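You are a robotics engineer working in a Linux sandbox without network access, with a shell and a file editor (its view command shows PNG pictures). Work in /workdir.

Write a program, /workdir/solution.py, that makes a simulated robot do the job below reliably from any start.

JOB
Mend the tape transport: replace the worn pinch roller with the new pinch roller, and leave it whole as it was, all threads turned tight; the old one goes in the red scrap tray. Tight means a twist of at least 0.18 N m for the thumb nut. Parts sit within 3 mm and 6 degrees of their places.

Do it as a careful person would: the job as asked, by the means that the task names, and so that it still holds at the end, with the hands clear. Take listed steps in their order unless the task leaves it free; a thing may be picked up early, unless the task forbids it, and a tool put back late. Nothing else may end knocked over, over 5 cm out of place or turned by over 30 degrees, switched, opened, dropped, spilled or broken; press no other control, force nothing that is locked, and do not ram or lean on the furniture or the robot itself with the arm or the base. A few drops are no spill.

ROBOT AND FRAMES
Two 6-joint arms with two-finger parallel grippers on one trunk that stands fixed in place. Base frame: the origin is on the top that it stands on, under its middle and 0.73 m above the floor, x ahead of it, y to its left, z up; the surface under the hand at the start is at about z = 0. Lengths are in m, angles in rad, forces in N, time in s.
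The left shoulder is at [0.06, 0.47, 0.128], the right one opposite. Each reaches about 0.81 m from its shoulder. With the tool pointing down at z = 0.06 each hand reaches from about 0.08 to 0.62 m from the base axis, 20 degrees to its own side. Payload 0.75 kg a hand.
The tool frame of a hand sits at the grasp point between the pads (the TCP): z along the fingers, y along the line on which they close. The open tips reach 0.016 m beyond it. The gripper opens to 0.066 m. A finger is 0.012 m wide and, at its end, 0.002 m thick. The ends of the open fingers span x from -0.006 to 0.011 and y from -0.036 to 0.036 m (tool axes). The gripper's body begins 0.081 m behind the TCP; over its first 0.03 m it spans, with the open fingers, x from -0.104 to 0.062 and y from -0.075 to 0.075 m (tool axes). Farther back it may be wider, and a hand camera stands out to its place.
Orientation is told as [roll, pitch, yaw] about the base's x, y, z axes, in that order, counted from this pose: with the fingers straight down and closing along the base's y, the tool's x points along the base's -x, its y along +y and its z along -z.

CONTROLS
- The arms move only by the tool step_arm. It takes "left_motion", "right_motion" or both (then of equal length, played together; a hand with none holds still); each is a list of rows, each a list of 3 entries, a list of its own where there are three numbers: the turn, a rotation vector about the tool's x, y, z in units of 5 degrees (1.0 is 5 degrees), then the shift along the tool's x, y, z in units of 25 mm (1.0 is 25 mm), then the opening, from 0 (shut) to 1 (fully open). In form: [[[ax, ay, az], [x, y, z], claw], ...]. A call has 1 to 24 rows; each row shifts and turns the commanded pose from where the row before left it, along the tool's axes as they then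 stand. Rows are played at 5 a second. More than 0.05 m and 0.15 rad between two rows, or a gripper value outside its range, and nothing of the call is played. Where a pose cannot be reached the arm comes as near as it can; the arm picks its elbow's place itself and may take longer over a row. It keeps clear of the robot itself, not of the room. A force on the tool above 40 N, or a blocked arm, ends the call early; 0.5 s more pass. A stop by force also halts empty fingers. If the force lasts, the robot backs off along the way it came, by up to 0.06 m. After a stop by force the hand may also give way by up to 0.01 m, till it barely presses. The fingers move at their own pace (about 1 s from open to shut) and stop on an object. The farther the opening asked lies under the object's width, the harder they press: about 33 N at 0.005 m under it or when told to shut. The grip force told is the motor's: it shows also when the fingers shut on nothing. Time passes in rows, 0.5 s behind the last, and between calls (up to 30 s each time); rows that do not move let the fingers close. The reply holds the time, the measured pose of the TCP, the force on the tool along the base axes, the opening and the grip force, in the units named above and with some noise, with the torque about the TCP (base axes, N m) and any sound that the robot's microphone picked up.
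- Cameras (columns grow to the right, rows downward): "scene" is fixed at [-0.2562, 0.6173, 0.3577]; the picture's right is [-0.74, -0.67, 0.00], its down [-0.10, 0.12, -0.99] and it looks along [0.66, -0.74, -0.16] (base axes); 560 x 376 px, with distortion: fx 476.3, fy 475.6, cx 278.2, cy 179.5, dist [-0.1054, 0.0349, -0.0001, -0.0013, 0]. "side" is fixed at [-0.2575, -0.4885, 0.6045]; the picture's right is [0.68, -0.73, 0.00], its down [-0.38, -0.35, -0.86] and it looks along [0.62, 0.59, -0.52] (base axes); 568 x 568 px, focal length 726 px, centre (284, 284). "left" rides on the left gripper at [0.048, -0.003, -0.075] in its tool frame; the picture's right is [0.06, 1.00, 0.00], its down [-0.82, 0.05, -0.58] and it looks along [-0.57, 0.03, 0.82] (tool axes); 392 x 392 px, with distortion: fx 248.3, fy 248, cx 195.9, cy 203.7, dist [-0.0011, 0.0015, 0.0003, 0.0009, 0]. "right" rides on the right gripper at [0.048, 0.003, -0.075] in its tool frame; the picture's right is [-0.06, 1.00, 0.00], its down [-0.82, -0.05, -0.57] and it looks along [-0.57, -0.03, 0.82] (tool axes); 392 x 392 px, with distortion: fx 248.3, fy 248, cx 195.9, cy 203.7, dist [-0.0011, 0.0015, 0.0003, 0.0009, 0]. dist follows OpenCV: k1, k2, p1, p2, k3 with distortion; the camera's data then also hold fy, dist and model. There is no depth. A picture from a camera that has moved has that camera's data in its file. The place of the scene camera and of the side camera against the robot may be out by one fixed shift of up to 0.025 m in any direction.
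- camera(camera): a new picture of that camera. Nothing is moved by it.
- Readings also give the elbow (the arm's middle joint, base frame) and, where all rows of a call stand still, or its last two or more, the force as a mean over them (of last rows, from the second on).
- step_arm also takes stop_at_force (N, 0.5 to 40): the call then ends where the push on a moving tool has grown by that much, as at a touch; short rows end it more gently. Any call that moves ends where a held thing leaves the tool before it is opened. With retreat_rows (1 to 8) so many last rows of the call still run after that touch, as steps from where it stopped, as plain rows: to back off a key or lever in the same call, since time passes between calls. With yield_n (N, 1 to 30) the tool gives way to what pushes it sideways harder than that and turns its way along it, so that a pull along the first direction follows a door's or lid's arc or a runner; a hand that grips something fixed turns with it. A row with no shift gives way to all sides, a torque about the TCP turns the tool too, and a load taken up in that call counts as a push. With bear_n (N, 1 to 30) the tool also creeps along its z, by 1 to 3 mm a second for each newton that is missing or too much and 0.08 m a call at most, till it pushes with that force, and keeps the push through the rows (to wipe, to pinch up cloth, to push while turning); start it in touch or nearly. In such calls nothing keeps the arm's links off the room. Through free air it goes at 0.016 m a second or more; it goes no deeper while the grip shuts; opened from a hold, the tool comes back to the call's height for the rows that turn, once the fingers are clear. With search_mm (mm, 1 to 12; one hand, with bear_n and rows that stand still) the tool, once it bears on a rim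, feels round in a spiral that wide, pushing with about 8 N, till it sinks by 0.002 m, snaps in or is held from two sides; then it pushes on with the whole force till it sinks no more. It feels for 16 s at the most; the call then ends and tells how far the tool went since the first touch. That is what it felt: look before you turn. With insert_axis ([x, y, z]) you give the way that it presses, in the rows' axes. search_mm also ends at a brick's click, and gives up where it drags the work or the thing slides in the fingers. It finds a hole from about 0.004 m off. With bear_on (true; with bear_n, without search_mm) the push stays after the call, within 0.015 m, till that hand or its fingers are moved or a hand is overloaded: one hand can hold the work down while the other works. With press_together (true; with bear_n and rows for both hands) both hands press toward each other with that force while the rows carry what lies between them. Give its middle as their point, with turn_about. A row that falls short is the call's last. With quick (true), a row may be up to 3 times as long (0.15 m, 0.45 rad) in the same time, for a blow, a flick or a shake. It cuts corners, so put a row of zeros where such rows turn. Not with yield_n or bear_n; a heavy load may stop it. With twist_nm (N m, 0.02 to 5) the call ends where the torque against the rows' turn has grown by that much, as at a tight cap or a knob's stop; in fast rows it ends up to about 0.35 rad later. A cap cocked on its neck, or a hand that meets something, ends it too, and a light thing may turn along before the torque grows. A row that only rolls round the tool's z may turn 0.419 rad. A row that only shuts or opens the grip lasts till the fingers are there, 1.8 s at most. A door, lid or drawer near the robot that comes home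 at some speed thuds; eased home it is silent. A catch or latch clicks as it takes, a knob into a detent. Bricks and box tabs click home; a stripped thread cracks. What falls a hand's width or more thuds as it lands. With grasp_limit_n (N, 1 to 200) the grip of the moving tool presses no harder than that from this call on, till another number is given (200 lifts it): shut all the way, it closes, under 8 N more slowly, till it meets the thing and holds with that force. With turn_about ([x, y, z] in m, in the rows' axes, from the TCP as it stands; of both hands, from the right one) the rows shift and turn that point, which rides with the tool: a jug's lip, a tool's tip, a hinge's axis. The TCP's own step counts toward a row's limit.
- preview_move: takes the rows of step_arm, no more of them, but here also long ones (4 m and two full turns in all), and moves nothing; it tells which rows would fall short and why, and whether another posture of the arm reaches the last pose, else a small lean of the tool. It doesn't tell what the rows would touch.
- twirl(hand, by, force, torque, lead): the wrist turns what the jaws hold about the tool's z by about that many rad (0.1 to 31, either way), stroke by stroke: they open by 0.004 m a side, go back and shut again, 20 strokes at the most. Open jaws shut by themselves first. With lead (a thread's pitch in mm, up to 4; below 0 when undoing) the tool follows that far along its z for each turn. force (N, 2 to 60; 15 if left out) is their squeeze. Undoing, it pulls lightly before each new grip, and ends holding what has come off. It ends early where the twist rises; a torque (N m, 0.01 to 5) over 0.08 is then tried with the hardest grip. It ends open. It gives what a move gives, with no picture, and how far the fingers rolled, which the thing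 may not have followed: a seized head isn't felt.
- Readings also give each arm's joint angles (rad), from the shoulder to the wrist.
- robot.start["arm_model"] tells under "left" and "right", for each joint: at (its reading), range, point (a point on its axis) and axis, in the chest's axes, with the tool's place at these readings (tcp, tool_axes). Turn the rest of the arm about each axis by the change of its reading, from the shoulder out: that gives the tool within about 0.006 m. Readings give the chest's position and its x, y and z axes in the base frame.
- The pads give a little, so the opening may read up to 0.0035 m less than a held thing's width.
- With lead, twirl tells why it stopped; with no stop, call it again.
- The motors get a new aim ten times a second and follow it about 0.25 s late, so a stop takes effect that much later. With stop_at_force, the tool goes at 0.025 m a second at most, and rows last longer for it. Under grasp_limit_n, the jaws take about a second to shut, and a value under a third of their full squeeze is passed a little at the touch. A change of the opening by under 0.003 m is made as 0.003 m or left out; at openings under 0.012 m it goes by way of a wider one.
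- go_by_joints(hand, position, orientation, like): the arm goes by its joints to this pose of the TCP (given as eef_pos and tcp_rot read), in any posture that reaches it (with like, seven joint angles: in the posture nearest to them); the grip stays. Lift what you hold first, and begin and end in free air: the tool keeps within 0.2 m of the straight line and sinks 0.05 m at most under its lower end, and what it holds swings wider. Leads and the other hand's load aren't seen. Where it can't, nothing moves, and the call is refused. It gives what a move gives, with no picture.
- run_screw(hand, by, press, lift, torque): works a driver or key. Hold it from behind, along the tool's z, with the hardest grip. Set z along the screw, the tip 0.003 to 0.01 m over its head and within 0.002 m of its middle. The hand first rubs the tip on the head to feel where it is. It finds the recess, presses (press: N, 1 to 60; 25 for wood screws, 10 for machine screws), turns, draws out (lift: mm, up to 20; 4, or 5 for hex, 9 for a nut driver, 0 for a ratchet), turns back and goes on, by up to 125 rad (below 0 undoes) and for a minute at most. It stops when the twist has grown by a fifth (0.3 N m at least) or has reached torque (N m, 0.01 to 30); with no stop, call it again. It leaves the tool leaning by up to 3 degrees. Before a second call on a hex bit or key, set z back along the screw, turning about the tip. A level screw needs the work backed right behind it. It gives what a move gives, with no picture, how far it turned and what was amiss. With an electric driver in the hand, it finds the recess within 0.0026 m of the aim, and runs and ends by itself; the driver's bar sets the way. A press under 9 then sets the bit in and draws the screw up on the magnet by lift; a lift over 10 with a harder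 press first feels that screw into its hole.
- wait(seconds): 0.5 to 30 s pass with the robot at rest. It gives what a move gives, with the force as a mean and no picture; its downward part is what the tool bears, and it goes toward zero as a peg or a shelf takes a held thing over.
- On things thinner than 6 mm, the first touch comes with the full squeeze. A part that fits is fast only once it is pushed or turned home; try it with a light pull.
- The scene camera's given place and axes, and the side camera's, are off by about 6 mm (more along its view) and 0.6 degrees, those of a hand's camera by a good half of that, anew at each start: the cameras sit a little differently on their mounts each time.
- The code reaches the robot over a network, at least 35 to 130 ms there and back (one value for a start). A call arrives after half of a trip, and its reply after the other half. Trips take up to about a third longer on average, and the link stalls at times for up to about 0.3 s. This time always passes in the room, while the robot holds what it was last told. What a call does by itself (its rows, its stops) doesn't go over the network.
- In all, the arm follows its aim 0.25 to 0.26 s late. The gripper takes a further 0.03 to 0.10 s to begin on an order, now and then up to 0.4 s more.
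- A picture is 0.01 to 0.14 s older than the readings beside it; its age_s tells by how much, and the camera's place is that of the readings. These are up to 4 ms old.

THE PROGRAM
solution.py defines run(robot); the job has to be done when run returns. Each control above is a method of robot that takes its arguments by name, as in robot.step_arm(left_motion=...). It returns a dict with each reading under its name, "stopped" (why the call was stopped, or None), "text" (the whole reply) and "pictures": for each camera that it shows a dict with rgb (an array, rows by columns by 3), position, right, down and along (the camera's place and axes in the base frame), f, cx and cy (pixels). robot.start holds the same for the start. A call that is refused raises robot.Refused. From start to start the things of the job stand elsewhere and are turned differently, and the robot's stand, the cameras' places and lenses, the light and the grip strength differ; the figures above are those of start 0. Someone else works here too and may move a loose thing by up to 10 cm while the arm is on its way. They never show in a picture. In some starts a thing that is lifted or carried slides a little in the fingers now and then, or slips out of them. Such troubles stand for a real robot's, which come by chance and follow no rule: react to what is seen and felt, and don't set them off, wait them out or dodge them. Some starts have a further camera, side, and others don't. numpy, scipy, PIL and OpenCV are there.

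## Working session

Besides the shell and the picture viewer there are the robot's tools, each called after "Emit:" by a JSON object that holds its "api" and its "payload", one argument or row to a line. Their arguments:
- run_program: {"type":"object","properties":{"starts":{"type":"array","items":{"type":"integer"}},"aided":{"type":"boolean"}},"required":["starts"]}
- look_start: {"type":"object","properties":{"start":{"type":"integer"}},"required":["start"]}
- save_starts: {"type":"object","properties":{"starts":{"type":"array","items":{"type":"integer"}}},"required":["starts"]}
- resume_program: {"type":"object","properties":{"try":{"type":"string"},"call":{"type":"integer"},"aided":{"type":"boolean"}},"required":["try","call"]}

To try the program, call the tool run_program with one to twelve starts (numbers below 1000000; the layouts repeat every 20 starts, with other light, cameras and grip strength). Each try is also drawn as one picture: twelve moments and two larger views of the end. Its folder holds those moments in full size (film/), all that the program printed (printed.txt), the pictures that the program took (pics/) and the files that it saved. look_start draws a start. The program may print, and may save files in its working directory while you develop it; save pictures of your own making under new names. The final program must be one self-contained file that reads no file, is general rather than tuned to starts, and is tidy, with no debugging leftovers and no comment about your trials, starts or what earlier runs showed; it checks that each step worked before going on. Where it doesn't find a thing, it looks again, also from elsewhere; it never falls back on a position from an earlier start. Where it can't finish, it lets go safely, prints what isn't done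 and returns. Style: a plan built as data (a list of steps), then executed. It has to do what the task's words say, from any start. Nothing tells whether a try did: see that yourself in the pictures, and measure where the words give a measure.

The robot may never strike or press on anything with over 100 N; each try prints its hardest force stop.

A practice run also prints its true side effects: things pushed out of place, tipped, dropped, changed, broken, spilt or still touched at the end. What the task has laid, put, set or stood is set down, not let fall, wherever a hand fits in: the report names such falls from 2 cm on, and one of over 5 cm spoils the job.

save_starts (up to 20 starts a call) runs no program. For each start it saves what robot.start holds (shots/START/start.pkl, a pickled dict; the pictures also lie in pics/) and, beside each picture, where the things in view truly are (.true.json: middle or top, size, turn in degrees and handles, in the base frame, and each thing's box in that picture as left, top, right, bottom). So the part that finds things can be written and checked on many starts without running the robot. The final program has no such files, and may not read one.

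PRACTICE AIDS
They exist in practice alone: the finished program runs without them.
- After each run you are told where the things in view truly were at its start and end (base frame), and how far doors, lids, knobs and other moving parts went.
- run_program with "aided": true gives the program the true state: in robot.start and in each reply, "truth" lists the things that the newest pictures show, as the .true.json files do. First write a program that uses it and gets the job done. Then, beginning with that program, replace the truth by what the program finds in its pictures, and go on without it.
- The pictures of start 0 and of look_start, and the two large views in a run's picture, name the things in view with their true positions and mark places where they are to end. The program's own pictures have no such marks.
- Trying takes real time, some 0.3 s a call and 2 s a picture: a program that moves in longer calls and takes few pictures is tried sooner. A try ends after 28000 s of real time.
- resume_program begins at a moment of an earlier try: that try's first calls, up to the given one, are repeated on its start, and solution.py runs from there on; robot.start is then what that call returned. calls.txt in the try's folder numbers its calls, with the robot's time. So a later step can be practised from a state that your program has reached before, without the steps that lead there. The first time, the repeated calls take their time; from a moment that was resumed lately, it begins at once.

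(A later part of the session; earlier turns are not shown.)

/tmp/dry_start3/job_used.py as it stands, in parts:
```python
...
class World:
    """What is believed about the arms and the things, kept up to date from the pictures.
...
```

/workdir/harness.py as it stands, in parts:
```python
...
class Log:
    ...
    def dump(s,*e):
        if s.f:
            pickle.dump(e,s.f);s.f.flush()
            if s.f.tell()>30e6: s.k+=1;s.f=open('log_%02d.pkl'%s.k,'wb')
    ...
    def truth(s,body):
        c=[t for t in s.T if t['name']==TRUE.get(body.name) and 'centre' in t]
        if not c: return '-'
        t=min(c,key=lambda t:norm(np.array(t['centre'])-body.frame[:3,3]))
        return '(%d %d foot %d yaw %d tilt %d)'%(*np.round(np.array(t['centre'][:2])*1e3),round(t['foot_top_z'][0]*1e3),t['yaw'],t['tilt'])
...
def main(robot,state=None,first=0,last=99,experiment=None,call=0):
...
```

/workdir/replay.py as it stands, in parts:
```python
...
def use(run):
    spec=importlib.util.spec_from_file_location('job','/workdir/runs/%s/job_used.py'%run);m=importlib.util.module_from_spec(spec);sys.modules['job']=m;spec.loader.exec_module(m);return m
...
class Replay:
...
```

```bash
cd /workdir; cat src/c_arm.py; cat harness.py; cat replay.py
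```

```text
# ---------------------------------------------------------------- arms

JOINTS = [0, 1, 3, 4, 5, 6]
FULL_OPENING = 0.066
DEAD_BAND = np.array([0.003, 0.0155, 0.0077, 0.003, 0.005, 0.003])
SHOULDER = np.eye(6)[1]
STIFFNESS = np.array([43, 265, 227, 10.4, 37, 10.4])
WRIST_LIMIT, HAND_LENGTH, FULL_STRETCH = 3.0, 0.2, 0.596
WANDER = spread(0.0007, 0.003)


class Arm:
    """One arm with soft joints, steered in the base frame.

    Its `errors` are learnt from its pictures: offsets of the joints, of the tool and of the arm's
    foot, and a remainder that holds only near the present pose.
    """

    def __init__(self, robot, side, sounds):
        self.robot, self.side, self.sounds = robot, side, sounds
        start = robot.start
        model = start["arm_model"][side]
        chest = pose(start["chest position"], np.array(start["chest axes"], float).T)
        self.zero = np.array(model["at"])[JOINTS]
        self.limits = np.array(model["range"])[JOINTS]
        self.axes = np.array(model["axis"])[JOINTS] @ chest[:3, :3].T
        self.axes /= norm(self.axes, axis=1, keepdims=True)
        self.pivots = carry(chest, np.array(model["point"])[JOINTS])
        self.home = chest @ pose(model["tcp"], turn(turn_vector(np.array(model["tool_axes"]).T)))
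        self.roll_sense = np.sign(self.axes[5] @ self.home[:3, 2])
        self.note(start)
        self.told_mount = self.mount = inv(self.told) @ View(start["pictures"][side]).camera
        self.errors, self.strain = np.zeros(24), -self.slack(self.joints)[0]
        self.acquainted, self.board_colour = False, None
        self.claw = min(1.0, self.opening / FULL_OPENING)

    # kinematics

    def forward(self, joints):
        """The tool's pose and its Jacobian, as the robot reckons them."""
        frame, axes, pivots = np.eye(4), [], []
        for axis, pivot, angle in zip(self.axes, self.pivots, joints - self.zero):
            axes.append(frame[:3, :3] @ axis)
            pivots.append(carry(frame, pivot))
            rotation = turn(axis * angle)
            frame = frame @ pose(pivot - rotation @ pivot, rotation)
        frame = frame @ self.home
        return frame, np.c_[np.cross(axes, frame[:3, 3] - pivots), axes].T

    def true_pose(self, joints, errors=None):
        """The same with the errors allowed for."""
        errors = self.errors if errors is None else errors
        frame, jacobian = self.forward(joints + errors[:6])
        foot, tool = nudged(np.eye(4), errors[12:18]), nudged(np.eye(4), errors[6:12])
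        return nudged(foot @ frame @ tool, errors[18:]), jacobian

    @staticmethod
    def solve(model, goal, joints):
        """Joints at which model(joints) is the goal, and whether they were found."""
        for _ in range(40):
            frame, jacobian = model(joints)
            miss = difference(goal, frame)
            if np.abs(miss).max() < 1e-5:
                return joints, True
            step = np.linalg.solve(jacobian.T @ jacobian + 1e-5 * np.eye(6), jacobian.T @ miss)
            joints = joints + step * min(1, 0.3 / np.abs(step).max())
        return joints, False

    def slack(self, joints):
        """How far the joints' aims have to lead them against gravity, and how much farther to move them."""
        out = norm(self.forward(joints)[0][:2, 3] - self.pivots[1, :2]) - 0.33
        return -0.06 * out * SHOULDER, DEAD_BAND + 0.028 * out * SHOULDER

    @property
    def frame(self):
        return self.true_pose(self.joints)[0]

    @property
    def wrist(self):
        return -self.roll_sense * self.joints[5]

    # readings

    def note(self, reply):
        text = reply.get("text", "")
        self.hindrance = reply.get("stopped") or ("out of reach" if "out of reach" in text else "")
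        self.sounds += [line for line in text.splitlines() if "heard" in line]
        axes = Rotation.from_euler("xyz", reply[self.side + "_tcp_rot"]).as_matrix() @ DOWN
        self.told = pose(reply[self.side + "_eef_pos"], axes)
        self.joints = self.solve(self.forward, self.told, np.array(reply[self.side + "_joint angles"])[JOINTS])[0]
        self.opening, self.torque = reply[self.side + "_gripper_width"], reply[self.side + "_torque"][2]

    def first_doubt(self):
        """Covariance of the errors before any picture."""
        joints = 0.03 ** 2 * np.eye(6)
        shift = self.forward(self.joints)[1][:3]
        gain = joints @ shift.T @ inv(shift @ joints @ shift.T + 0.007 ** 2 * np.eye(3))
        return block_diag(joints - gain @ shift @ joints, spread(0.0004, 0.006), spread(0.0015, 0.003), WANDER)

    def picture(self):
        view = View(self.robot.camera(camera=self.side)["pictures"][self.side])
        joints = self.solve(self.forward, view.camera @ inv(self.told_mount), self.joints)[0]
        self.joints, self.strain = joints, self.strain + self.joints - joints
        if self.mount is self.told_mount and self.opening > FULL_OPENING - 0.002:
            self.find_fingers(view)
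        view.camera = self.frame @ self.mount
        view.hide_fingers(self.mount, self.opening)
        return view

    def find_fingers(self, view):
        """Measures where the camera truly sits against the fingertips."""
        view.camera = self.told_mount
        fit = view.search([[Fingers(self.opening)]], [], block_diag(spread(0.003, 1e-5), STILL), 6, dark_to_light=True)
        if fit.support > 0.8:
            self.mount = fit.frames[0]

    def camera_slope(self):
        """How the camera's pose changes with each of the errors."""
        camera = self.frame @ self.mount
        return np.stack([difference(self.true_pose(self.joints, self.errors + 1e-5 * e)[0] @ self.mount, camera)
                         for e in np.eye(24)], 1) / 1e-5

    # motion

    def send(self, rows, **options):
        """Plays the rows. Returns whether nothing hindered them."""
        for first in range(0, len(rows), 24):
            try:
                self.note(self.robot.step_arm(**{self.side + "_motion": rows[first:first + 24]}, **options))
            except self.robot.Refused as refusal:
                raise Trouble(f"a move was refused: {refusal}") from refusal
            if self.hindrance:
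                self.strain = -self.slack(self.joints)[0]
                return False
        return True

    def play(self, track, touching=False, force=0.0, boldness=1.0, **options):
        """Leads the joints through the track, pushing each through its dead band first.

        The track holds joint angles, and plain numbers where the opening is to change. With a force the
        hand also bears up (or down, below zero) on its way. Returns whether it was played to its end.
        """
        began = last = self.joints
        sag, band = self.slack(last)
        asked, rows = self.forward(last + sag + self.strain)[0], []
        strain, moving = np.clip(self.strain, -band, band), np.zeros(6)
        bend = self.true_pose(self.joints)[1][2] * force / STIFFNESS * (0, 1, 1, 0, 0, 0)
        for entry in [last] * bool(norm(strain - self.strain) > 0.003 and not force) + list(track):
            if np.isscalar(entry):
                self.claw = float(np.clip(entry / FULL_OPENING, 0, 1))
                rows.append([[0, 0, 0], [0, 0, 0], self.claw])
                continue
            way = entry - last
            if way[5] and not way[:5].any():
                shift, angle = np.zeros(3), np.array([0, 0, way[5] * self.roll_sense])
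                goal, parts = asked @ pose(axes=turn(angle)), abs(way[5]) / 0.415
            else:
                (sag, band), push = self.slack(entry), np.clip(np.abs(way) / 0.001, 0, 1)
                strain = strain + boldness * push * (np.sign(way) * band - strain)
                moving = np.where(push > 0.5, np.sign(way), moving)
                goal = self.forward(entry + sag + strain + bend)[0]
                step = inv(asked) @ goal
                shift, angle = step[:3, 3], turn_vector(step[:3, :3])
                parts = max(norm(shift) / 0.049, norm(angle) / 0.148, np.abs(way[1:3]).max() / 0.075)
            parts = max(1, int(np.ceil(parts)))
            rows += [[(np.degrees(angle / parts) / 5).tolist(),
                      (turn(-angle * i / parts) @ shift / parts / 0.025).tolist(), self.claw] for i in range(parts)]
            asked, last = goal, entry
        if not self.send(rows, **options):
            return False
        sag, band = self.slack(self.joints)
        self.strain = self.solve(self.forward, asked, last)[0] - self.joints - sag
        if not touching:
            slid = (np.abs(self.joints - began) > 0.002) & (moving != 0)
            self.strain = np.where(slid, moving * band, np.clip(self.strain, -band, band))
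        return True

    def reach(self, goal, near=None):
        """Joints that put the tool at the goal."""
        joints, reached = self.solve(self.true_pose, goal, self.joints if near is None else near)
        if not reached:
            raise Trouble(f"the {self.side} arm cannot reach {goal[:3, 3].round(3)}")
        return joints

    def can_take(self, goal):
        """Whether the joints have room for this pose."""
        if abs(self.wrist_for(goal)) > WRIST_LIMIT - 0.2:
            return False
        if tilt_of(goal) < 0.2:
            return True
        joints, reached = self.solve(self.true_pose, goal, self.rolled(self.wrist_for(goal)))
        room = np.minimum(joints - self.limits[:, 0], self.limits[:, 1] - joints)
        return reached and joints[4] > 0.35 and room.min() > 0.2

    def stretch(self, frame):
        """Distance from the shoulder to the wrist when the fingers work on something at this place."""
        return norm(frame[:3, 3] + (0, 0, HAND_LENGTH + 0.035) - self.pivots[1])

    def drawn_in(self, goal):
        """The goal, moved level toward the shoulder as far as it lies out of reach."""
        offset = goal[:3, 3] - HAND_LENGTH * goal[:3, 2] - self.pivots[1]
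        share = np.sqrt(max(FULL_STRETCH ** 2 - offset[2] ** 2, 0.01)) / norm(offset[:2])
        return nudged(goal, np.r_[offset[:2] * min(0, share - 1), np.zeros(4)])

    def bearing(self, frame):
        x, y = frame[:2, 3] - self.pivots[0, :2]
        return np.arctan2(y, x)

    def wrist_for(self, goal):
        """The wrist's angle at the goal, counted anticlockwise from above."""
        return wrapped(self.wrist + yaw_of(goal) - yaw_of(self.frame) - self.bearing(goal) + self.bearing(self.frame))

    def track(self, legs):
        """Joints, row by row, along straight legs given as (tool pose, speed)."""
        frame, joints, track = self.frame, self.joints, []
        for goal, speed in legs:
            goal = self.drawn_in(goal)
            shift, swing = goal[:3, 3] - frame[:3, 3], wrapped(yaw_of(goal) - yaw_of(frame))
            wrist = swing - self.roll_sense * joints[5] - self.bearing(goal) + self.bearing(frame)
            swing += wrapped(wrist) - wrist
            lean = turn_vector(turn((0, 0, -swing)) @ goal[:3, :3] @ frame[:3, :3].T)
            count = max(1, int(np.ceil(max(norm(shift) / (0.2 * speed), (abs(swing) + norm(lean)) / 0.135))))
            steps = np.ones(count) if count < 3 else np.r_[0.5, np.ones(count - 1), 0.4, 0.1]
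            for part in np.cumsum(steps) / steps.sum():
                axes = turn((0, 0, part * swing)) @ turn(part * lean) @ frame[:3, :3]
                joints = self.reach(pose(frame[:3, 3] + part * shift, axes), joints)
                joints[5] = np.clip(joints[5], -WRIST_LIMIT, WRIST_LIMIT)
                track.append(joints)
            frame = goal
        return track

    def move(self, *legs, opening=None, **options):
        if opening is not None:
            self.claw = float(np.clip(opening / FULL_OPENING, 0, 1))
        track = self.track(legs)
        return self.play(track + track[-1:], **options)

    def settle(self, goal, within, height_within=0.0015, point=(0, 0, 0), lever=0.03):
        """Trims a point of the tool onto its goal, mostly with the joints that stick least.

        The lever is how far from that point a turn about the upright matters.
        """
        weights = np.array([1, 1, within / height_within, 0.04, 0.04, 1.5 * lever])
        for attempt in range(max(5, round(0.005 / within))):
            frame, jacobian = self.true_pose(self.joints)
            miss = difference(goal @ pose(point), frame @ pose(point))
            if (norm(miss[:2]) < within and abs(miss[2]) < height_within and norm(miss[3:5]) < 0.025
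                    and abs(miss[5]) * lever < within):
                return
            jacobian[:3] += np.cross(jacobian[3:].T, frame[:3, :3] @ point).T
            options = []
            for used in ([0, 4, 5], [0, 1, 4, 5], [0, 1, 2, 3, 4, 5]):
                step = np.zeros(6)
                step[used] = np.linalg.lstsq(weights[:, None] * jacobian[:, used], weights * miss, rcond=None)[0]
                options.append((norm(weights * (miss - jacobian @ step)) + 0.6 * within * len(used), step))
            step = min(options, key=lambda option: option[0])[1]
            if not self.play([self.joints + 0.9 * step], boldness=0.9 ** (attempt % 5)):
                return

    def dipped(self, depth, joints=None):
        """The joints with the shoulder alone turned so that the tool sinks by this depth."""
        joints = self.joints if joints is None else joints
        return joints - SHOULDER * depth / self.true_pose(joints)[1][2, 1]

    def rolled(self, angle, joints=None):
        """The joints with the wrist alone set to this angle."""
        return np.r_[(self.joints if joints is None else joints)[:5], -self.roll_sense * angle]

    def twist(self, angle):
        """Turns the wrist's aim clockwise by a small angle, on top of what it bears already."""
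        before = self.joints[5]
        if self.send([[[0, 0, np.degrees(angle) / 5], [0, 0, 0], self.claw], [[0, 0, 0], [0, 0, 0], self.claw]]):
            self.strain[5] += self.roll_sense * angle - (self.joints[5] - before)

"""development wrapper round job.py: logs calls, fits and truth; pickles the state at each step"""
import sys,os,pickle,shutil,time,traceback,copy,glob
sys.path.insert(0,'/workdir')
import numpy as np, job
from job import *
np.set_printoptions(precision=1,suppress=True,linewidth=220)
TRUE={'cover':'head cover','shield':'head shield','cap':'roller cap','worn roller':'worn pinch roller','new roller':'new pinch roller','left nut':'thumb nut','right nut':'thumb nut','left spacer':'cover spacer','right spacer':'cover spacer','scrap tray':'red scrap tray','tape transport':'tape transport'}
class Log:
    def __init__(s,robot,first=0,out='log.txt'):
        s.robot=robot;s.start=robot.start;s.Refused=robot.Refused;s.out=open(out,'w');s.f=open('log_00.pkl','wb') if out=='log.txt' else None;s.k=0
        s.n=first;s.t=robot.start.get('t',0);s.T=robot.start.get('truth',[]);s.dump('start',{},robot.start);s.depth=0;s.last=robot.start
    def dump(s,*e):
        if s.f:
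            pickle.dump(e,s.f);s.f.flush()
            if s.f.tell()>30e6: s.k+=1;s.f=open('log_%02d.pkl'%s.k,'wb')
    def __getattr__(s,n):
        if n.startswith('__'): raise AttributeError(n)
        def f(**k):
            r=getattr(s.robot,n)(**k);s.n+=1;s.t=r.get('t',s.t);s.T=r.get('truth',s.T);s.dump(n,k,r)
            if n!='camera': s.last=r
            odd=[l for l in r.get('text','').split('\n') if 'heard' in l or 'stopped' in l or 'short' in l]
            if odd: s.say('!!',*odd)
            return r
        return f
    def say(s,*a): print('c%d t%.0f %s'%(s.n,s.t,' '*s.depth),*a,file=s.out,flush=True)
    def truth(s,body):
        c=[t for t in s.T if t['name']==TRUE.get(body.name) and 'centre' in t]
        if not c: return '-'
        t=min(c,key=lambda t:norm(np.array(t['centre'])-body.frame[:3,3]))
        return '(%d %d foot %d yaw %d tilt %d)'%(*np.round(np.array(t['centre'][:2])*1e3),round(t['foot_top_z'][0]*1e3),t['yaw'],t['tilt'])
AFTER={};L=None;J=None;STEP=-1;VIEWS=[]
def short(x):
    if isinstance(x,(Body,)): return x.name
    if isinstance(x,Arm): return x.side[0].upper()
    if isinstance(x,(float,np.floating)): return '%.4g'%x
    if isinstance(x,(str,int,bool,np.bool_)) or x is None: return str(x)
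    return '.'
def trace(cls,name,after=None,enter=True):
    old=getattr(cls,name)
    def f(self,*a,**k):
        if enter: L.say(name,*map(short,a))
        L.depth+=1
        try: r=old(self,*a,**k)
        except Trouble as e:
            if not getattr(e,'told',0): L.say('TROUBLE',e);e.told=1
            raise
        finally: L.depth-=1
        if after: after(self,r,*a,**k)
        return r
    f.__name__=name;setattr(cls,name,f)
def mm(f): return f[:3,3]*1e3
def install():
    for n in 'surround close_on take set_down let_go park bring fetch enter press spot seek recover lift inspect comes_off run_down firm_up write_off look_closely confirm dip'.split():
        if hasattr(Job,n): trace(Job,n)
    def scene(self,fit,view,arm,tries,*a): self._fit=fit;self._tries=tries
    trace(World,'fit_scene',scene,False)
    def look(self,view,arm):
        f=self._fit;del self._fit;rel=inv(self.board.frame)@self.deck.frame
        L.say('look',arm.side[0],'sup %.2f b%d d%d/%d'%(f.support,f.hits[f.owners==1].sum(),f.hits[f.owners==2].sum(),(f.owners==2).sum()),'WIDE'*(self._tries>1),'PUZZLING'*bool(view.puzzling),'tool',mm(inv(self.deck.frame)@arm.frame),'w%.2f'%arm.wrist,'deck',mm(rel)[:2],'%.1f'%np.degrees(yaw_of(rel)),L.truth(self.deck))
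    trace(World,'look',look,False)
    def loc(self,fit,body,*a,**k): L.fit=fit
    trace(View,'locate',loc,False)
    def held(self,r,view,arm,part):
        L.say('held',part.name,r,'sup %.2f/%d'%(L.fit.support,len(L.fit.hits)),'local',mm(part.local),'tilt %.1f'%np.degrees(np.arccos(np.clip(-part.local[2,2],-1,1))),'at',mm(inv(self.deck.frame)@part.frame),'%.1f'%np.degrees(tilt_of(inv(self.deck.frame)@part.frame)),'open %.1f'%(arm.opening*1e3),L.truth(part))
    trace(World,'refit_held',held,False)
    def where(thing): return mm(thing.frame),'up %.2f'%thing.frame[2,2],getattr(thing.carrier,'name','-')[:5],L.truth(thing)
    def pl(self,r,view,thing,fits,*a): L.say('plausible',thing.name,len(r),[(round(float(f.support),2),int(f.hits.sum())) for f in sorted(fits,key=lambda f:-f.merit)[:3]])
    trace(World,'plausible',pl,False)
    trace(World,'refit',lambda self,r,view,thing:L.say('refit',thing.name,r,'sup %.2f/%d'%(L.fit.support,len(L.fit.hits)),*where(thing)),False)
    trace(World,'find',lambda self,r,view,thing,*a:L.say('find',thing.name,r,*(where(thing) if r else ())),False)
    trace(World,'agree',lambda self,r,views,thing:L.say('agree',thing.name,r,*where(thing)),False)
    trace(World,'gap_to_seat',lambda self,r,view,part:L.say('gap',part.name,r if r is None else round(r*1e3,1),'sup %.2f/%d'%(L.fit.support,len(L.fit.hits)),L.truth(part)),False)
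    trace(Job,'turn_nut',lambda self,r,arm,nut,*a,**k:L.say('turned',r,'out %.3f'%nut.turns_out,'w %.3f'%arm.wrist,'tz',arm.torque,'open %.1f'%(arm.opening*1e3)),False)
    trace(Job,'twist_nut',lambda self,r,arm,nut,a:L.say('twist %.3f'%a,'out %.3f'%nut.turns_out,'w %.3f'%arm.wrist,'strain Nm %.2f'%(arm.strain[5]*10.4),'tz',arm.torque,'net %.2f'%r,'open %.1f'%(arm.opening*1e3)),False)
    def played(arm,r,track,touching=False,**k):
        if touching: L.say('touch',r,'tool',mm(inv(J.deck.frame)@arm.frame),'F',*L.last[arm.side+'_contact_force'],'open %.1f'%(arm.opening*1e3),*['%s=%s'%e for e in k.items()])
    trace(Arm,'play',played,False)
def save(i):
    for a in J.arms.values(): a.robot=None
    pickle.dump((L.n,J),open('state_%02d.pkl'%i,'wb'))
    for a in J.arms.values(): a.robot=L
def upgrade(J):
    for n,p in make_parts().items():
        q=J.parts[n]
        for k,v in vars(p).items():
            if k in('shapes','tint','entries','width','tips','span','face','centre') or not hasattr(q,k): setattr(q,k,v)
    for k,v in vars(World(J.arms)).items():
        if not hasattr(J.world,k): setattr(J.world,k,v)
def main(robot,state=None,first=0,last=99,experiment=None,call=0):
    global L,J,STEP
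    shutil.copy(job.__file__,'job_used.py');L=Log(robot,call);install()
    try:
        if state is None: J=Job(L)
        else:
            L.n,J=pickle.load(open('/workdir/runs/%s/state_%02d.pkl'%(state,first),'rb'))
            for a in J.arms.values(): a.robot=L
            upgrade(J)
        if experiment: experiment(J,L)
        for i,step in list(enumerate(PLAN))[first:last]:
            STEP=i;save(i);L.say('=== STEP',i,step[0].__name__,*step[1:])
            if not J.attempt(*step): print('FAILED at',i);J.attempt(Job.give_up);return
            if i in AFTER and AFTER[i]()=='stop': print('experiment over');return
        save(last if last<99 else len(PLAN));print('DONE')
    except Exception:
        L.say(traceback.format_exc());print(traceback.format_exc()[-400:])
"""feeds a logged run through the code that made it. from replay import *; go(run, state, first, last, call)"""
import sys,os,pickle,importlib.util,numpy as np
def entries(run):
    import glob;out=[]
    for n in sorted(glob.glob('/workdir/runs/%s/log*.pkl'%run)):
        f=open(n,'rb')
        while True:
            try: out.append(pickle.load(f))
            except EOFError: break
    return out
def use(run):
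    spec=importlib.util.spec_from_file_location('job','/workdir/runs/%s/job_used.py'%run);m=importlib.util.module_from_spec(spec);sys.modules['job']=m;spec.loader.exec_module(m);return m
class End(BaseException): pass
class Replay:
    class Refused(Exception): pass
    def __init__(s,run): s.E=entries(run);s.start=s.E[0][2];s.i=0
    def __getattr__(s,n):
        if n.startswith('__'): raise AttributeError(n)
        def f(**k):
            s.i+=1
            if s.i>=len(s.E): raise End()
            assert s.E[s.i][0]==n,(s.i,n,s.E[s.i][0]);s.args=k;return s.E[s.i][2]
        return f
def go(run,*a,**k):
    import harness;os.makedirs('/tmp/rp',exist_ok=True);os.chdir('/tmp/rp')
    try: harness.main(Replay(run),*a,**k)
    except End: pass
    os.chdir('/workdir')
```

```bash
cd /workdir; ls runs | grep -E '^01[79]|^020' | tr '\n' ' '; ls runs/017_start61 | head -50 | tr '\n' ' '; cat t_replay.py; cat t_agree.py | head -40; cat ed.py; cat build.sh; diff runs/017_start61/job_used.py job.py | grep -c '^[<>]'; df -h /workdir | tail -1
```

```text
017_start61 017_start62 017_start63 017_start64 017_start65 017_start67 017_start71 017_start73 017_start76 017_start77 017_start78 017_start79 019_start100 019_start101 019_start102 019_start103 019_start104 019_start105 019_start106 019_start107 019_start108 019_start109 019_start110 019_start111 020_start0 020_start1 020_start10 020_start12 020_start15 020_start3 020_start4 020_start5 020_start6 020_start9 calls.txt film film.png job_used.py log.txt log_00.pkl log_01.pkl log_02.pkl log_03.pkl pics printed.txt solution.py state_00.pkl state_01.pkl state_02.pkl state_03.pkl state_04.pkl state_05.pkl state_06.pkl state_07.pkl state_08.pkl state_09.pkl state_10.pkl state_11.pkl state_12.pkl state_13.pkl state_14.pkl state_15.pkl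 state_16.pkl state_17.pkl state_18.pkl state_19.pkl state_20.pkl state_21.pkl state_22.pkl state_23.pkl state_24.pkl state_25.pkl state_26.pkl """replays the pictures of run 006 through the new World; collects edge residuals"""
import sys,pickle,time
from job import *
from t_find import draw,mont
NAMES={'nutL':'left nut','nutR':'right nut','spacerL':'left spacer','spacerR':'right spacer','cover':'cover','shield':'shield','cap':'cap','worn':'worn roller'}
class R:
    def camera(s,camera): return s.next
def replay(run,visit):
    L=pickle.load(open(run+'/log.pkl','rb'));r=R();r.start=L[0][2];r.next=r.start
    A={k:Arm(r,k) for k in('left','right')};W=World(A)
    assert W.find_transport(A['left'].picture(),A['left']);A['right'].picture();c=0
    for i,(n,a,rep,t) in enumerate(L[1:],1):
        if n!='mark': c+=1
        if n=='step_arm':
            for arm in A.values(): arm.note(rep)
        if n=='camera':
            m=next(l for l in L[i:] if l[0]=='mark');tag,d=m[1]['tag'],m[2];arm=A[a['camera']];r.next=rep
            T={}
            for t in rep['truth']: T.setdefault(t['name'],[]).append(t)
            for k,name in NAMES.items():
                p=W.parts[name]
                if tag.startswith(k) and tag.split()[1] in('stroke','back','gripped'): p.untouched=False
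                if k in d['held']: p.carrier,p.local=arm,inv(d['tool'])@d['parts'][k]
                elif k in d['moved'] and d['parts'][k][2,3]<.02: p.carrier,p.local=W.board,d['parts'][k]
            if 'stroke' in tag or 'lifted' in tag: W.shake_deck(.002)
            visit(c,tag,W,arm,W.look(arm),T)
if __name__=='__main__':
    for s in sys.argv[1:]:
        def visit(c,tag,W,arm,v,T):
            f=W.fit_scene(v,arm,0);rel=inv(W.board.frame)@W.deck.frame
            tr=T.get('tape transport')
            if 'stroke' not in tag: print(c,tag,v.sure,round(f.support,2),(f.owners==1).sum(),(f.owners==2).sum(),'board',W.board.frame[:3,3]*1e3,round(yaw_of(W.board.frame),3),'deck',rel[:3,3]*1e3,round(np.degrees(yaw_of(rel)),1),tr and (tr[0]['centre'][:2],tr[0]['yaw']))
        np.set_printoptions(precision=1);replay('runs/006_start'+s,visit)
from t_lost import *
T=[('38','cap',(274,278,281),272),('38','cap',(284,288,291),281),('38','cap',(296,299,302),294),('21','cap',(412,415,417),410),('21','cap',(408,450,459),405),('22','right nut',(795,798,801),795),('22','right nut',(841,844,847),841),('23','left spacer',(196,198,262),196),('23','left spacer',(198,262,265),260),('20','left nut',(763,766,769),761),('20','left nut',(793,796,799),791),('31','right nut',(136,139,142),134),('22','shield',(553,555,557),555),('37','worn roller',(496,499,502),496)]
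for run,name,ns,first in T[int(sys.argv[1])::2]:
    D=list(looks('015_start%s*'%run));pick=lambda n:min(D,key=lambda d:abs(d['n']-n))
    ds=[pick(n) for n in ns];V=[setup(d)[1] for d in ds];nxt=next(d for d in D if d['n']>first);W=setup(ds[-1])[0];thing=W.parts[name]
    thing.astray=True;thing.untouched=False;thing.put(nxt['before'][name][1],W.board);start=carry(thing.frame,thing.centre)
    t=truth(ds[0],thing) or truth(ds[1],thing);Tt=[t for t in ds[0]['truth']+ds[1]['truth'] if t['name']=='tape transport'];tc=np.array(t['centre'])+(W.deck.frame[:3,3]-(*Tt[0]['centre'][:2],0) if Tt else 0)
    t0=time.time();ok=W.agree(V,thing);j=judge(thing,thing.frame,t,tc)
    print(run,name,[d['n'] for d in ds],'start off',(start-tc)*1e3,ok,j[2],'tilt %d/%d'%(j[3],t['tilt']),'yaw %d/%d'%(np.degrees(np.arctan2(thing.frame[1,2],thing.frame[0,2])),t['yaw']),[round(float(W.try_at(v,thing,thing.frame,spread(.001,.015),1).support),2) for v in V],'%.0fs'%(time.time()-t0),flush=True)
def edit(p,*pairs):
    p='/workdir/src/'+p if '/' not in p else p
    s=open(p).read()
    for a,b in pairs:
        assert s.count(a)==1,(s.count(a),a)
        s=s.replace(a,b)
    open(p,'w').write(s)
def cut(p,a,b,new):
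    p='/workdir/src/'+p;s=open(p).read();i=s.index(a);j=s.index(b,i+1) if b else len(s)
    open(p,'w').write(s[:i]+new+s[j:])
cat /workdir/src/[a-z]_*.py > /workdir/job.py
5
/dev/vda        252G  8.8G   73G  11% /
```

```bash
cd /workdir; cat inject.py; grep -c . runs/017_start61/log.txt; grep -h "refit shield\|refit cover" runs/017_start6[1-5]/log.txt | head -50
```

```text
"""practice experiments: lets go of a part after a lift, to try the program's own recovery"""
import os,re,numpy as np,harness as H
from job import *
def drops(plan):
    "plan: {(step,name):(dx,dy,dz,lean)}"
    old=Job.lift
    def lift(self,arm,part,*a):
        old(self,arm,part,*a);key=(H.STEP,part.name)
        if key in plan:
            dx,dy,dz,lean=plan.pop(key);H.L.say('INJECT drop',part.name,dx,dy,dz,lean)
            self.move(arm,(pose((dx,dy,dz))@arm.frame@pitched(lean),.08))
            arm.play([arm.joints,min(FULL_OPENING,part.width+.008),arm.joints,0.],touching=True)
            if arm.opening>part.width-.004: arm.play([0.],touching=True)
            self.check_hold(arm)
    Job.lift=lift
def grips(series):
    old=Job.take;done=[]
    def take(self,arm,part):
        if part.name=='cap' and not done:
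            done.append(1);self.surround(arm,part);yaw=yaw_of(arm.frame)
            for tips,lead,side in series:
                goal=lambda:hand(*(part.frame[:3,3]+(0,0,tips*1e-3+TIP)),yaw)@pose((-lead*1e-3,side*1e-3,0))
                self.steer(arm,goal,.0007,.0006,part);H.L.say('INJECT grip',tips,lead,side,H.mm(inv(arm.frame)@part.frame))
                arm.play([0.,arm.joints,arm.joints],touching=True)
                if abs(arm.opening-part.width)>.002: raise Trouble('ejected')
                self.world.look(arm);arm.play([arm.joints,part.span],touching=True)
        old(self,arm,part)
    Job.take=take
def start(): return int(re.search(r'start(\d+)',os.getcwd()).group(1))
def r015(J,L):
    s=start()
    D={21:{(13,'cap'):(-.01,0,.05,.6),(17,'right spacer'):(0,0,.05,.6),(22,'left nut'):(0,0,.07,.6)},
       22:{(12,'new roller'):(0,0,.05,.6),(16,'shield'):(0,0,.04,0),(19,'cover'):(0,0,.04,0),(20,'right nut'):(0,0,.05,-.7)},
       23:{(3,'left nut'):(.006,.005,.02,0),(8,'left spacer'):(-.008,0,.01,0),(13,'cap'):(-.01,0,.07,-.7)},
       37:{(7,'cover'):(.005,0,.005,0),(10,'shield'):(-.005,0,.005,0),(15,'worn roller'):(0,0,.05,.6)},
       38:{(11,'worn roller'):(-.01,0,.02,0),(22,'left nut'):(0,0,.09,0)},
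       31:{(5,'right nut'):(-.03,0,.03,0),(9,'right spacer'):(-.04,0,.02,0),(18,'left spacer'):(0,0,.1,0)}}
    if s in D: drops(D[s])
    if s==26: grips([(t,3,0) for t in(1.5,2.5,3.5,4.5,5.5,6.5,7.5)])
    if s==28: grips([(2.5,3,2),(2.5,3,-3),(2.5,1,0),(2.5,5,0),(2.5,-1,0),(2.5,7,0),(2.5,-3,0),(2.5,9,0)])
def drill(name,count,seed,stop=False,until=1250):
    "lets the part go from a height, again and again, and has the program fetch it"
    J,L=H.J,H.L;part=J.parts[name];rng=np.random.default_rng(seed)
    for k in range(count):
        if L.t>until: break
        todo=[1]
        def redo(self,name):
            arm=self.bring(part,self.deck.frame@part.seat)
            if todo:
                todo.clear();y=carry(inv(self.board.frame),arm.frame[:3,3])[1]
                x,z,lean=rng.uniform(-.128,-.11),rng.uniform(.06,.16),rng.choice([0,.5,-.6,.65,-.4])
                L.say('INJECT drop',name,'%.3f %.3f %.2f'%(x,z,lean))
                self.move(arm,(hand(*carry(self.board.frame,(x,np.clip(y,-.22,.22),z+TIP)),yaw_of(arm.frame))@pitched(lean),.1))
                arm.play([arm.joints,min(FULL_OPENING,part.width+.008),arm.joints,0.],touching=True)
                if arm.opening>part.width-.004: arm.play([0.],touching=True)
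                self.check_hold(arm)
        t=L.t;ok=J.attempt(redo,name);L.say('DRILL',name,k,ok,'%.0f s'%(L.t-t));print('DRILL',name,k,ok,'%.0f s'%(L.t-t))
        if not ok: return 'stop'
    J.attempt(Job.give_up)
    if stop: return 'stop'
def r016(J,L):
    s=start()
    if s in(40,42): H.AFTER[4]=lambda:drill('left nut',9,s,True,1100)
    if s==45: H.AFTER[2]=lambda:drill('new roller',3,s,until=500);H.AFTER[6]=lambda:drill('right nut',6,s,True,1100)
    if s==48: H.AFTER[8]=lambda:drill('left spacer',3,s,until=600);H.AFTER[12]=lambda:drill('cap',5,s,True,1150)
def thread():
    "twists the original nuts to and fro in small steps, logging torque against the true turn"
    J,L=H.J,H.L;s=start()
    def yaw(nut):
        c=[t for t in L.T if t['name']=='thumb nut'];t=min(c,key=lambda t:norm(np.array(t['centre'])-nut.frame[:3,3]));d=[t['yaw'] for t in L.T if t['name']=='tape transport']
        return t['yaw'],d
    def steps(arm,nut,angle,count,limit):
        for _ in range(count):
            arm.twist(angle);L.say('THREAD',nut.name,'a %.3f'%angle,'w %.1f'%np.degrees(arm.wrist),'tz',arm.torque,'open %.1f'%(arm.opening*1e3),'yaw',*yaw(nut),arm.hindrance)
            if abs(arm.torque)>limit or abs(arm.opening-nut.width)>.004 or any('crack' in x for x in J.sounds): break
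        J.sounds.clear()
    for k,name in enumerate(('left nut','right nut')):
        nut=J.parts[name];arm=J.reach_nut(nut);J.wind_back(arm,nut,0.5,lead=0.003)
        L.say('THREAD free');w=arm.wrist
        for a in [.03]*5+[-.03]*10+[.03]*5:
            arm.twist(a);L.say('THREAD idle','a %.3f'%a,'w %.1f'%np.degrees(arm.wrist),'tz',arm.torque)
        J.turn_nut(arm,nut,arm.wrist)
        if (k+s)%2: steps(arm,nut,.025,60,.95)
        else:
            steps(arm,nut,-.025,45,1.2);steps(arm,nut,.025,110,.95)
        steps(arm,nut,-.04,30,1.5)
        J.let_go(arm,nut,J.deck)
    return 'stop'
def probes():
    J,L=H.J,H.L;s=start()
    def truth(nut):
        t=min([t for t in L.T if t['name']=='thumb nut'],key=lambda t:norm(np.array(t['centre'])-nut.frame[:3,3]));return t
    def steps(tag,arm,nut,angle,count,stop=lambda t,y:False):
        T=[];Y=[]
        for _ in range(count):
            arm.twist(angle);t=truth(nut);T.append(arm.torque);Y.append(t['yaw'])
            L.say('THREAD',tag,'a %.3f'%angle,'w %.1f'%np.degrees(arm.wrist),'tz',arm.torque,'open %.1f'%(arm.opening*1e3),'yaw',t['yaw'],t['foot_top_z'],L.last[arm.side+'_contact_force'],arm.hindrance)
            if stop(T,Y) or abs(arm.opening-nut.width)>.004: return True
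    def gave(T,Y): return len(T)>3 and max(T[-2:])<.2 and Y[-3]-Y[-1]>=3 and Y[-1]<-102
    def regrip(arm,nut): arm.play([arm.joints,nut.width+.008,arm.joints,nut.width-.007,arm.joints],touching=True)
    def grip(arm,nut,wrist,dz=0,side=0,lead=.003):
        J.wind_back(arm,nut,wrist,lead=lead)
        if dz or side: goal=raised(arm.frame,dz)@pose((0,side,0));arm.settle(goal,.0005,.0005)
        J.turn_nut(arm,nut,arm.wrist)
    if s in (0,1,3,4,5,6):
        for name in ('right nut','left nut'):
            nut=J.parts[name];arm=J.reach_nut(nut);grip(arm,nut,1.)
            if steps('over',arm,nut,.035,45,gave): break
            J.let_go(arm,nut,J.deck)
        else: return 'stop'
        J.world.look(arm);steps('on',arm,nut,.06,4);J.world.look(arm)
        if s in(0,5):
            regrip(arm,nut);J.world.look(arm);steps('regripped',arm,nut,.03,12);steps('back',arm,nut,-.06,22,lambda T,Y:Y[-1]>-70);steps('again',arm,nut,.08,12,lambda T,Y:T[-1]>.35)
        elif s in(1,6):
            steps('back',arm,nut,-.2,6);steps('same grip',arm,nut,.1,11,lambda T,Y:T[-1]>.35);steps('back',arm,nut,-.2,6);regrip(arm,nut);steps('regripped',arm,nut,.1,12,lambda T,Y:T[-1]>.35)
        else:
            L.wait(seconds=6);steps('waited',arm,nut,.04,5)
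            for f in (10,-10):
                arm.play([arm.joints]*4,touching=True,force=f);steps('force%d'%f,arm,nut,.04,5);J.world.look(arm);arm.play([arm.joints],touching=True)
            regrip(arm,nut);steps('regripped',arm,nut,.03,10)
        J.let_go(arm,nut,J.deck);return 'stop'
    left,nut=J.parts['left nut'],J.parts['right nut'];arm=J.reach_nut(left)
    J.wind_back(arm,left,-STROKE);J.turn_nut(arm,left,STROKE);J.let_go(arm,left,J.deck);arm=J.reach_nut(nut)
    V=[(0,0,0),(-.003,0,0),(.002,0,0),(0,.002,0),(0,0,-10),(0,0,8),(0,-.002,0),(-.002,0,-6)];V=V[s%8:]+V[:s%8]
    for dz,side,force in V[:5]:
        grip(arm,nut,0.);steps('undo',arm,nut,-.35,5,lambda T,Y:Y[-1]>-60)
        grip(arm,nut,1.,dz,side,0.)
        if force: arm.play([arm.joints]*3,touching=True,force=force)
        steps('dz%d side%d f%d'%(dz*1e3,side*1e3,force),arm,nut,.11,16,lambda T,Y:Y[-1]<-108 or Y[-1]<-88 and T[-1]>.28)
    J.let_go(arm,nut,J.deck);return 'stop'
893
c163 t303    refit cover True sup 1.00/89 [351.1 373.3   8.4] up 1.00 board (350 375 foot 9 yaw -180 tilt 0)
c228 t400    refit shield True sup 0.97/73 [349.5 274.8   8.6] up 1.00 board (350 276 foot 9 yaw 0 tilt 0)
c497 t725     refit shield True sup 0.98/110 [350.2 274.8   8.1] up 1.00 board (350 276 foot 9 yaw 0 tilt 0)
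c499 t727      refit shield True sup 0.96/68 [350.3 275.    8.1] up 1.00 board (350 276 foot 9 yaw 0 tilt 0)
c518 t766     refit shield True sup 0.97/109 [348.7 276.4   8.5] up 1.00 board (350 278 foot 9 yaw -1 tilt 0)
c520 t768      refit shield True sup 0.94/70 [348.6 276.8   8.6] up 1.00 board (350 278 foot 9 yaw -1 tilt 0)
c679 t946     refit cover True sup 1.00/89 [350.  373.7   8.4] up 1.00 board (350 375 foot 9 yaw -180 tilt 0)
c681 t948      refit cover True sup 1.00/88 [350.  373.9   8.3] up 1.00 board (350 375 foot 9 yaw -180 tilt 0)
c178 t308    refit cover True sup 1.00/89 [351.3 326.9   8.9] up 1.00 board (350 324 foot 9 yaw -180 tilt 0)
c251 t412    refit shield True sup 0.96/76 [352.4 231.4   8.5] up 1.00 board (350 229 foot 9 yaw 180 tilt 0)
c440 t661     refit shield True sup 1.00/111 [352.6 231.1   8.5] up 1.00 board (350 229 foot 9 yaw 180 tilt 0)
c442 t662      refit shield True sup 0.95/78 [352.5 231.5   8.5] up 1.00 board (350 229 foot 9 yaw 180 tilt 0)
c541 t788     refit cover True sup 1.00/91 [351.5 326.7   9. ] up 1.00 board (350 324 foot 9 yaw -180 tilt 0)
c543 t790      refit cover True sup 1.00/88 [351.6 326.7   8.9] up 1.00 board (350 324 foot 9 yaw -180 tilt 0)
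c173 t296    refit cover True sup 1.00/86 [350.8 380.6   8.1] up 1.00 board (351 376 foot 9 yaw 0 tilt 0)
c243 t389    refit shield True sup 0.99/76 [348.8 285.9   8.1] up 1.00 board (350 281 foot 9 yaw -180 tilt 0)
c422 t608     refit shield True sup 1.00/108 [349.3 284.9   8.1] up 1.00 board (350 281 foot 9 yaw -180 tilt 0)
c424 t610      refit shield True sup 0.97/69 [349.  285.1   8. ] up 1.00 board (350 281 foot 9 yaw -180 tilt 0)
c566 t760     refit cover True sup 1.00/88 [350.1 380.5   8.2] up 1.00 board (351 376 foot 9 yaw 0 tilt 0)
c568 t762      refit cover True sup 1.00/87 [350.1 380.5   8.2] up 1.00 board (351 376 foot 9 yaw 0 tilt 0)
c159 t289    refit cover True sup 1.00/87 [353.6 369.8   8.4] up 1.00 board (349 373 foot 9 yaw 180 tilt 0)
c230 t388    refit shield True sup 0.93/72 [351.7 276.7   8.9] up 1.00 board (349 279 foot 9 yaw 180 tilt 0)
c512 t704     refit shield True sup 1.00/108 [351.3 275.4   8.9] up 1.00 board (349 279 foot 9 yaw 180 tilt 0)
c514 t706      refit shield True sup 0.96/69 [350.8 275.9   9.2] up 1.00 board (349 279 foot 9 yaw 180 tilt 0)
c658 t863     refit cover True sup 1.00/89 [353.5 369.6   8.4] up 1.00 board (349 373 foot 9 yaw 180 tilt 0)
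c660 t864      refit cover True sup 1.00/87 [353.4 369.6   8.3] up 1.00 board (349 373 foot 9 yaw 180 tilt 0)
c176 t307    refit cover True sup 1.00/87 [349.9 471.4   8.9] up 1.00 board (350 474 foot 9 yaw 0 tilt 0)
c237 t389    refit shield True sup 0.96/75 [349.  376.7   8.5] up 1.00 board (350 380 foot 9 yaw 0 tilt 0)
c381 t556     refit shield True sup 0.97/110 [349.4 377.1   8.2] up 1.00 board (350 380 foot 9 yaw 0 tilt 0)
c383 t557      refit shield True sup 0.97/71 [349.3 377.1   8. ] up 1.00 board (350 380 foot 9 yaw 0 tilt 0)
c467 t654     refit cover True sup 0.70/90 [350.4 466.4   8.9] up 1.00 board (286 459 foot 9 yaw -1 tilt 0)
c469 t656      refit cover False sup 0.08/88 [350.4 466.4   8.9] up 1.00 board (280 457 foot 9 yaw -1 tilt 0)
c474 t664     refit cover False sup 0.16/90 [350.4 466.4   8.9] up 1.00 board (280 457 foot 9 yaw -1 tilt 0)
c482 t679      refit cover True sup 0.99/87 [279.8 454.8   8.6] up 1.00 board (280 457 foot 9 yaw -1 tilt 0)
```

```bash
cd /workdir; mkdir -p /tmp/snap; cat > t_snap.py <<'EOF'
"""replays an aided run and keeps a snapshot at each refit of a long part"""
import sys,pickle,copy,os
from replay import *
run=sys.argv[1];job=use(run);S=[]
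import harness
def snap(kind,W,view,thing,arm=None):
    robots={k:a.robot for k,a in W.arms.items()}
    for a in W.arms.values(): a.robot=None
    S.append(pickle.dumps((kind,harness.L.n,W,view,thing.name,arm and arm.side,harness.L.truth(thing))))
    for k,a in W.arms.items(): a.robot=robots[k]
old=job.World.refit
def refit(self,view,thing):
    if not thing.round: snap('refit',self,view,thing)
    return old(self,view,thing)
job.World.refit=refit
old2=job.World.refit_held
def held(self,view,arm,part):
    if not part.round and not part.gauged: snap('held',self,view,part,arm)
    return old2(self,view,arm,part)
job.World.refit_held=held
os.makedirs('/tmp/rp'+run,exist_ok=True);os.chdir('/tmp/rp'+run)
try: harness.main(Replay(run))
except End: pass
pickle.dump(S,open('/tmp/snap/%s.pkl'%run,'wb'));print(run,len(S))
EOF
export OMP_NUM_THREADS=1; time (for s in 61 65 63 79 62 64; do echo 017_start$s; done | xargs -P2 -n1 timeout 550 python3 t_snap.py 2>&1 | tail -30)
```

```text
put_on cover: the cover is not where it was
DONE
017_start65 14
put_on shield: the shield slipped out of the fingers
DONE
017_start61 14
DONE
017_start63 12
DONE
017_start62 12
DONE
017_start64 12
put_on shield: the shield slipped out of the fingers
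put_on shield: the shield is not to be found
put_on shield: the shield is not to be found
put_on shield: the shield is not to be found
put_on shield: the fingers missed the shield
put_on shield: the fingers missed the shield
FAILED at 17
017_start79 13
real	7m53.053s
user	11m7.779s
sys	0m3.785s
```

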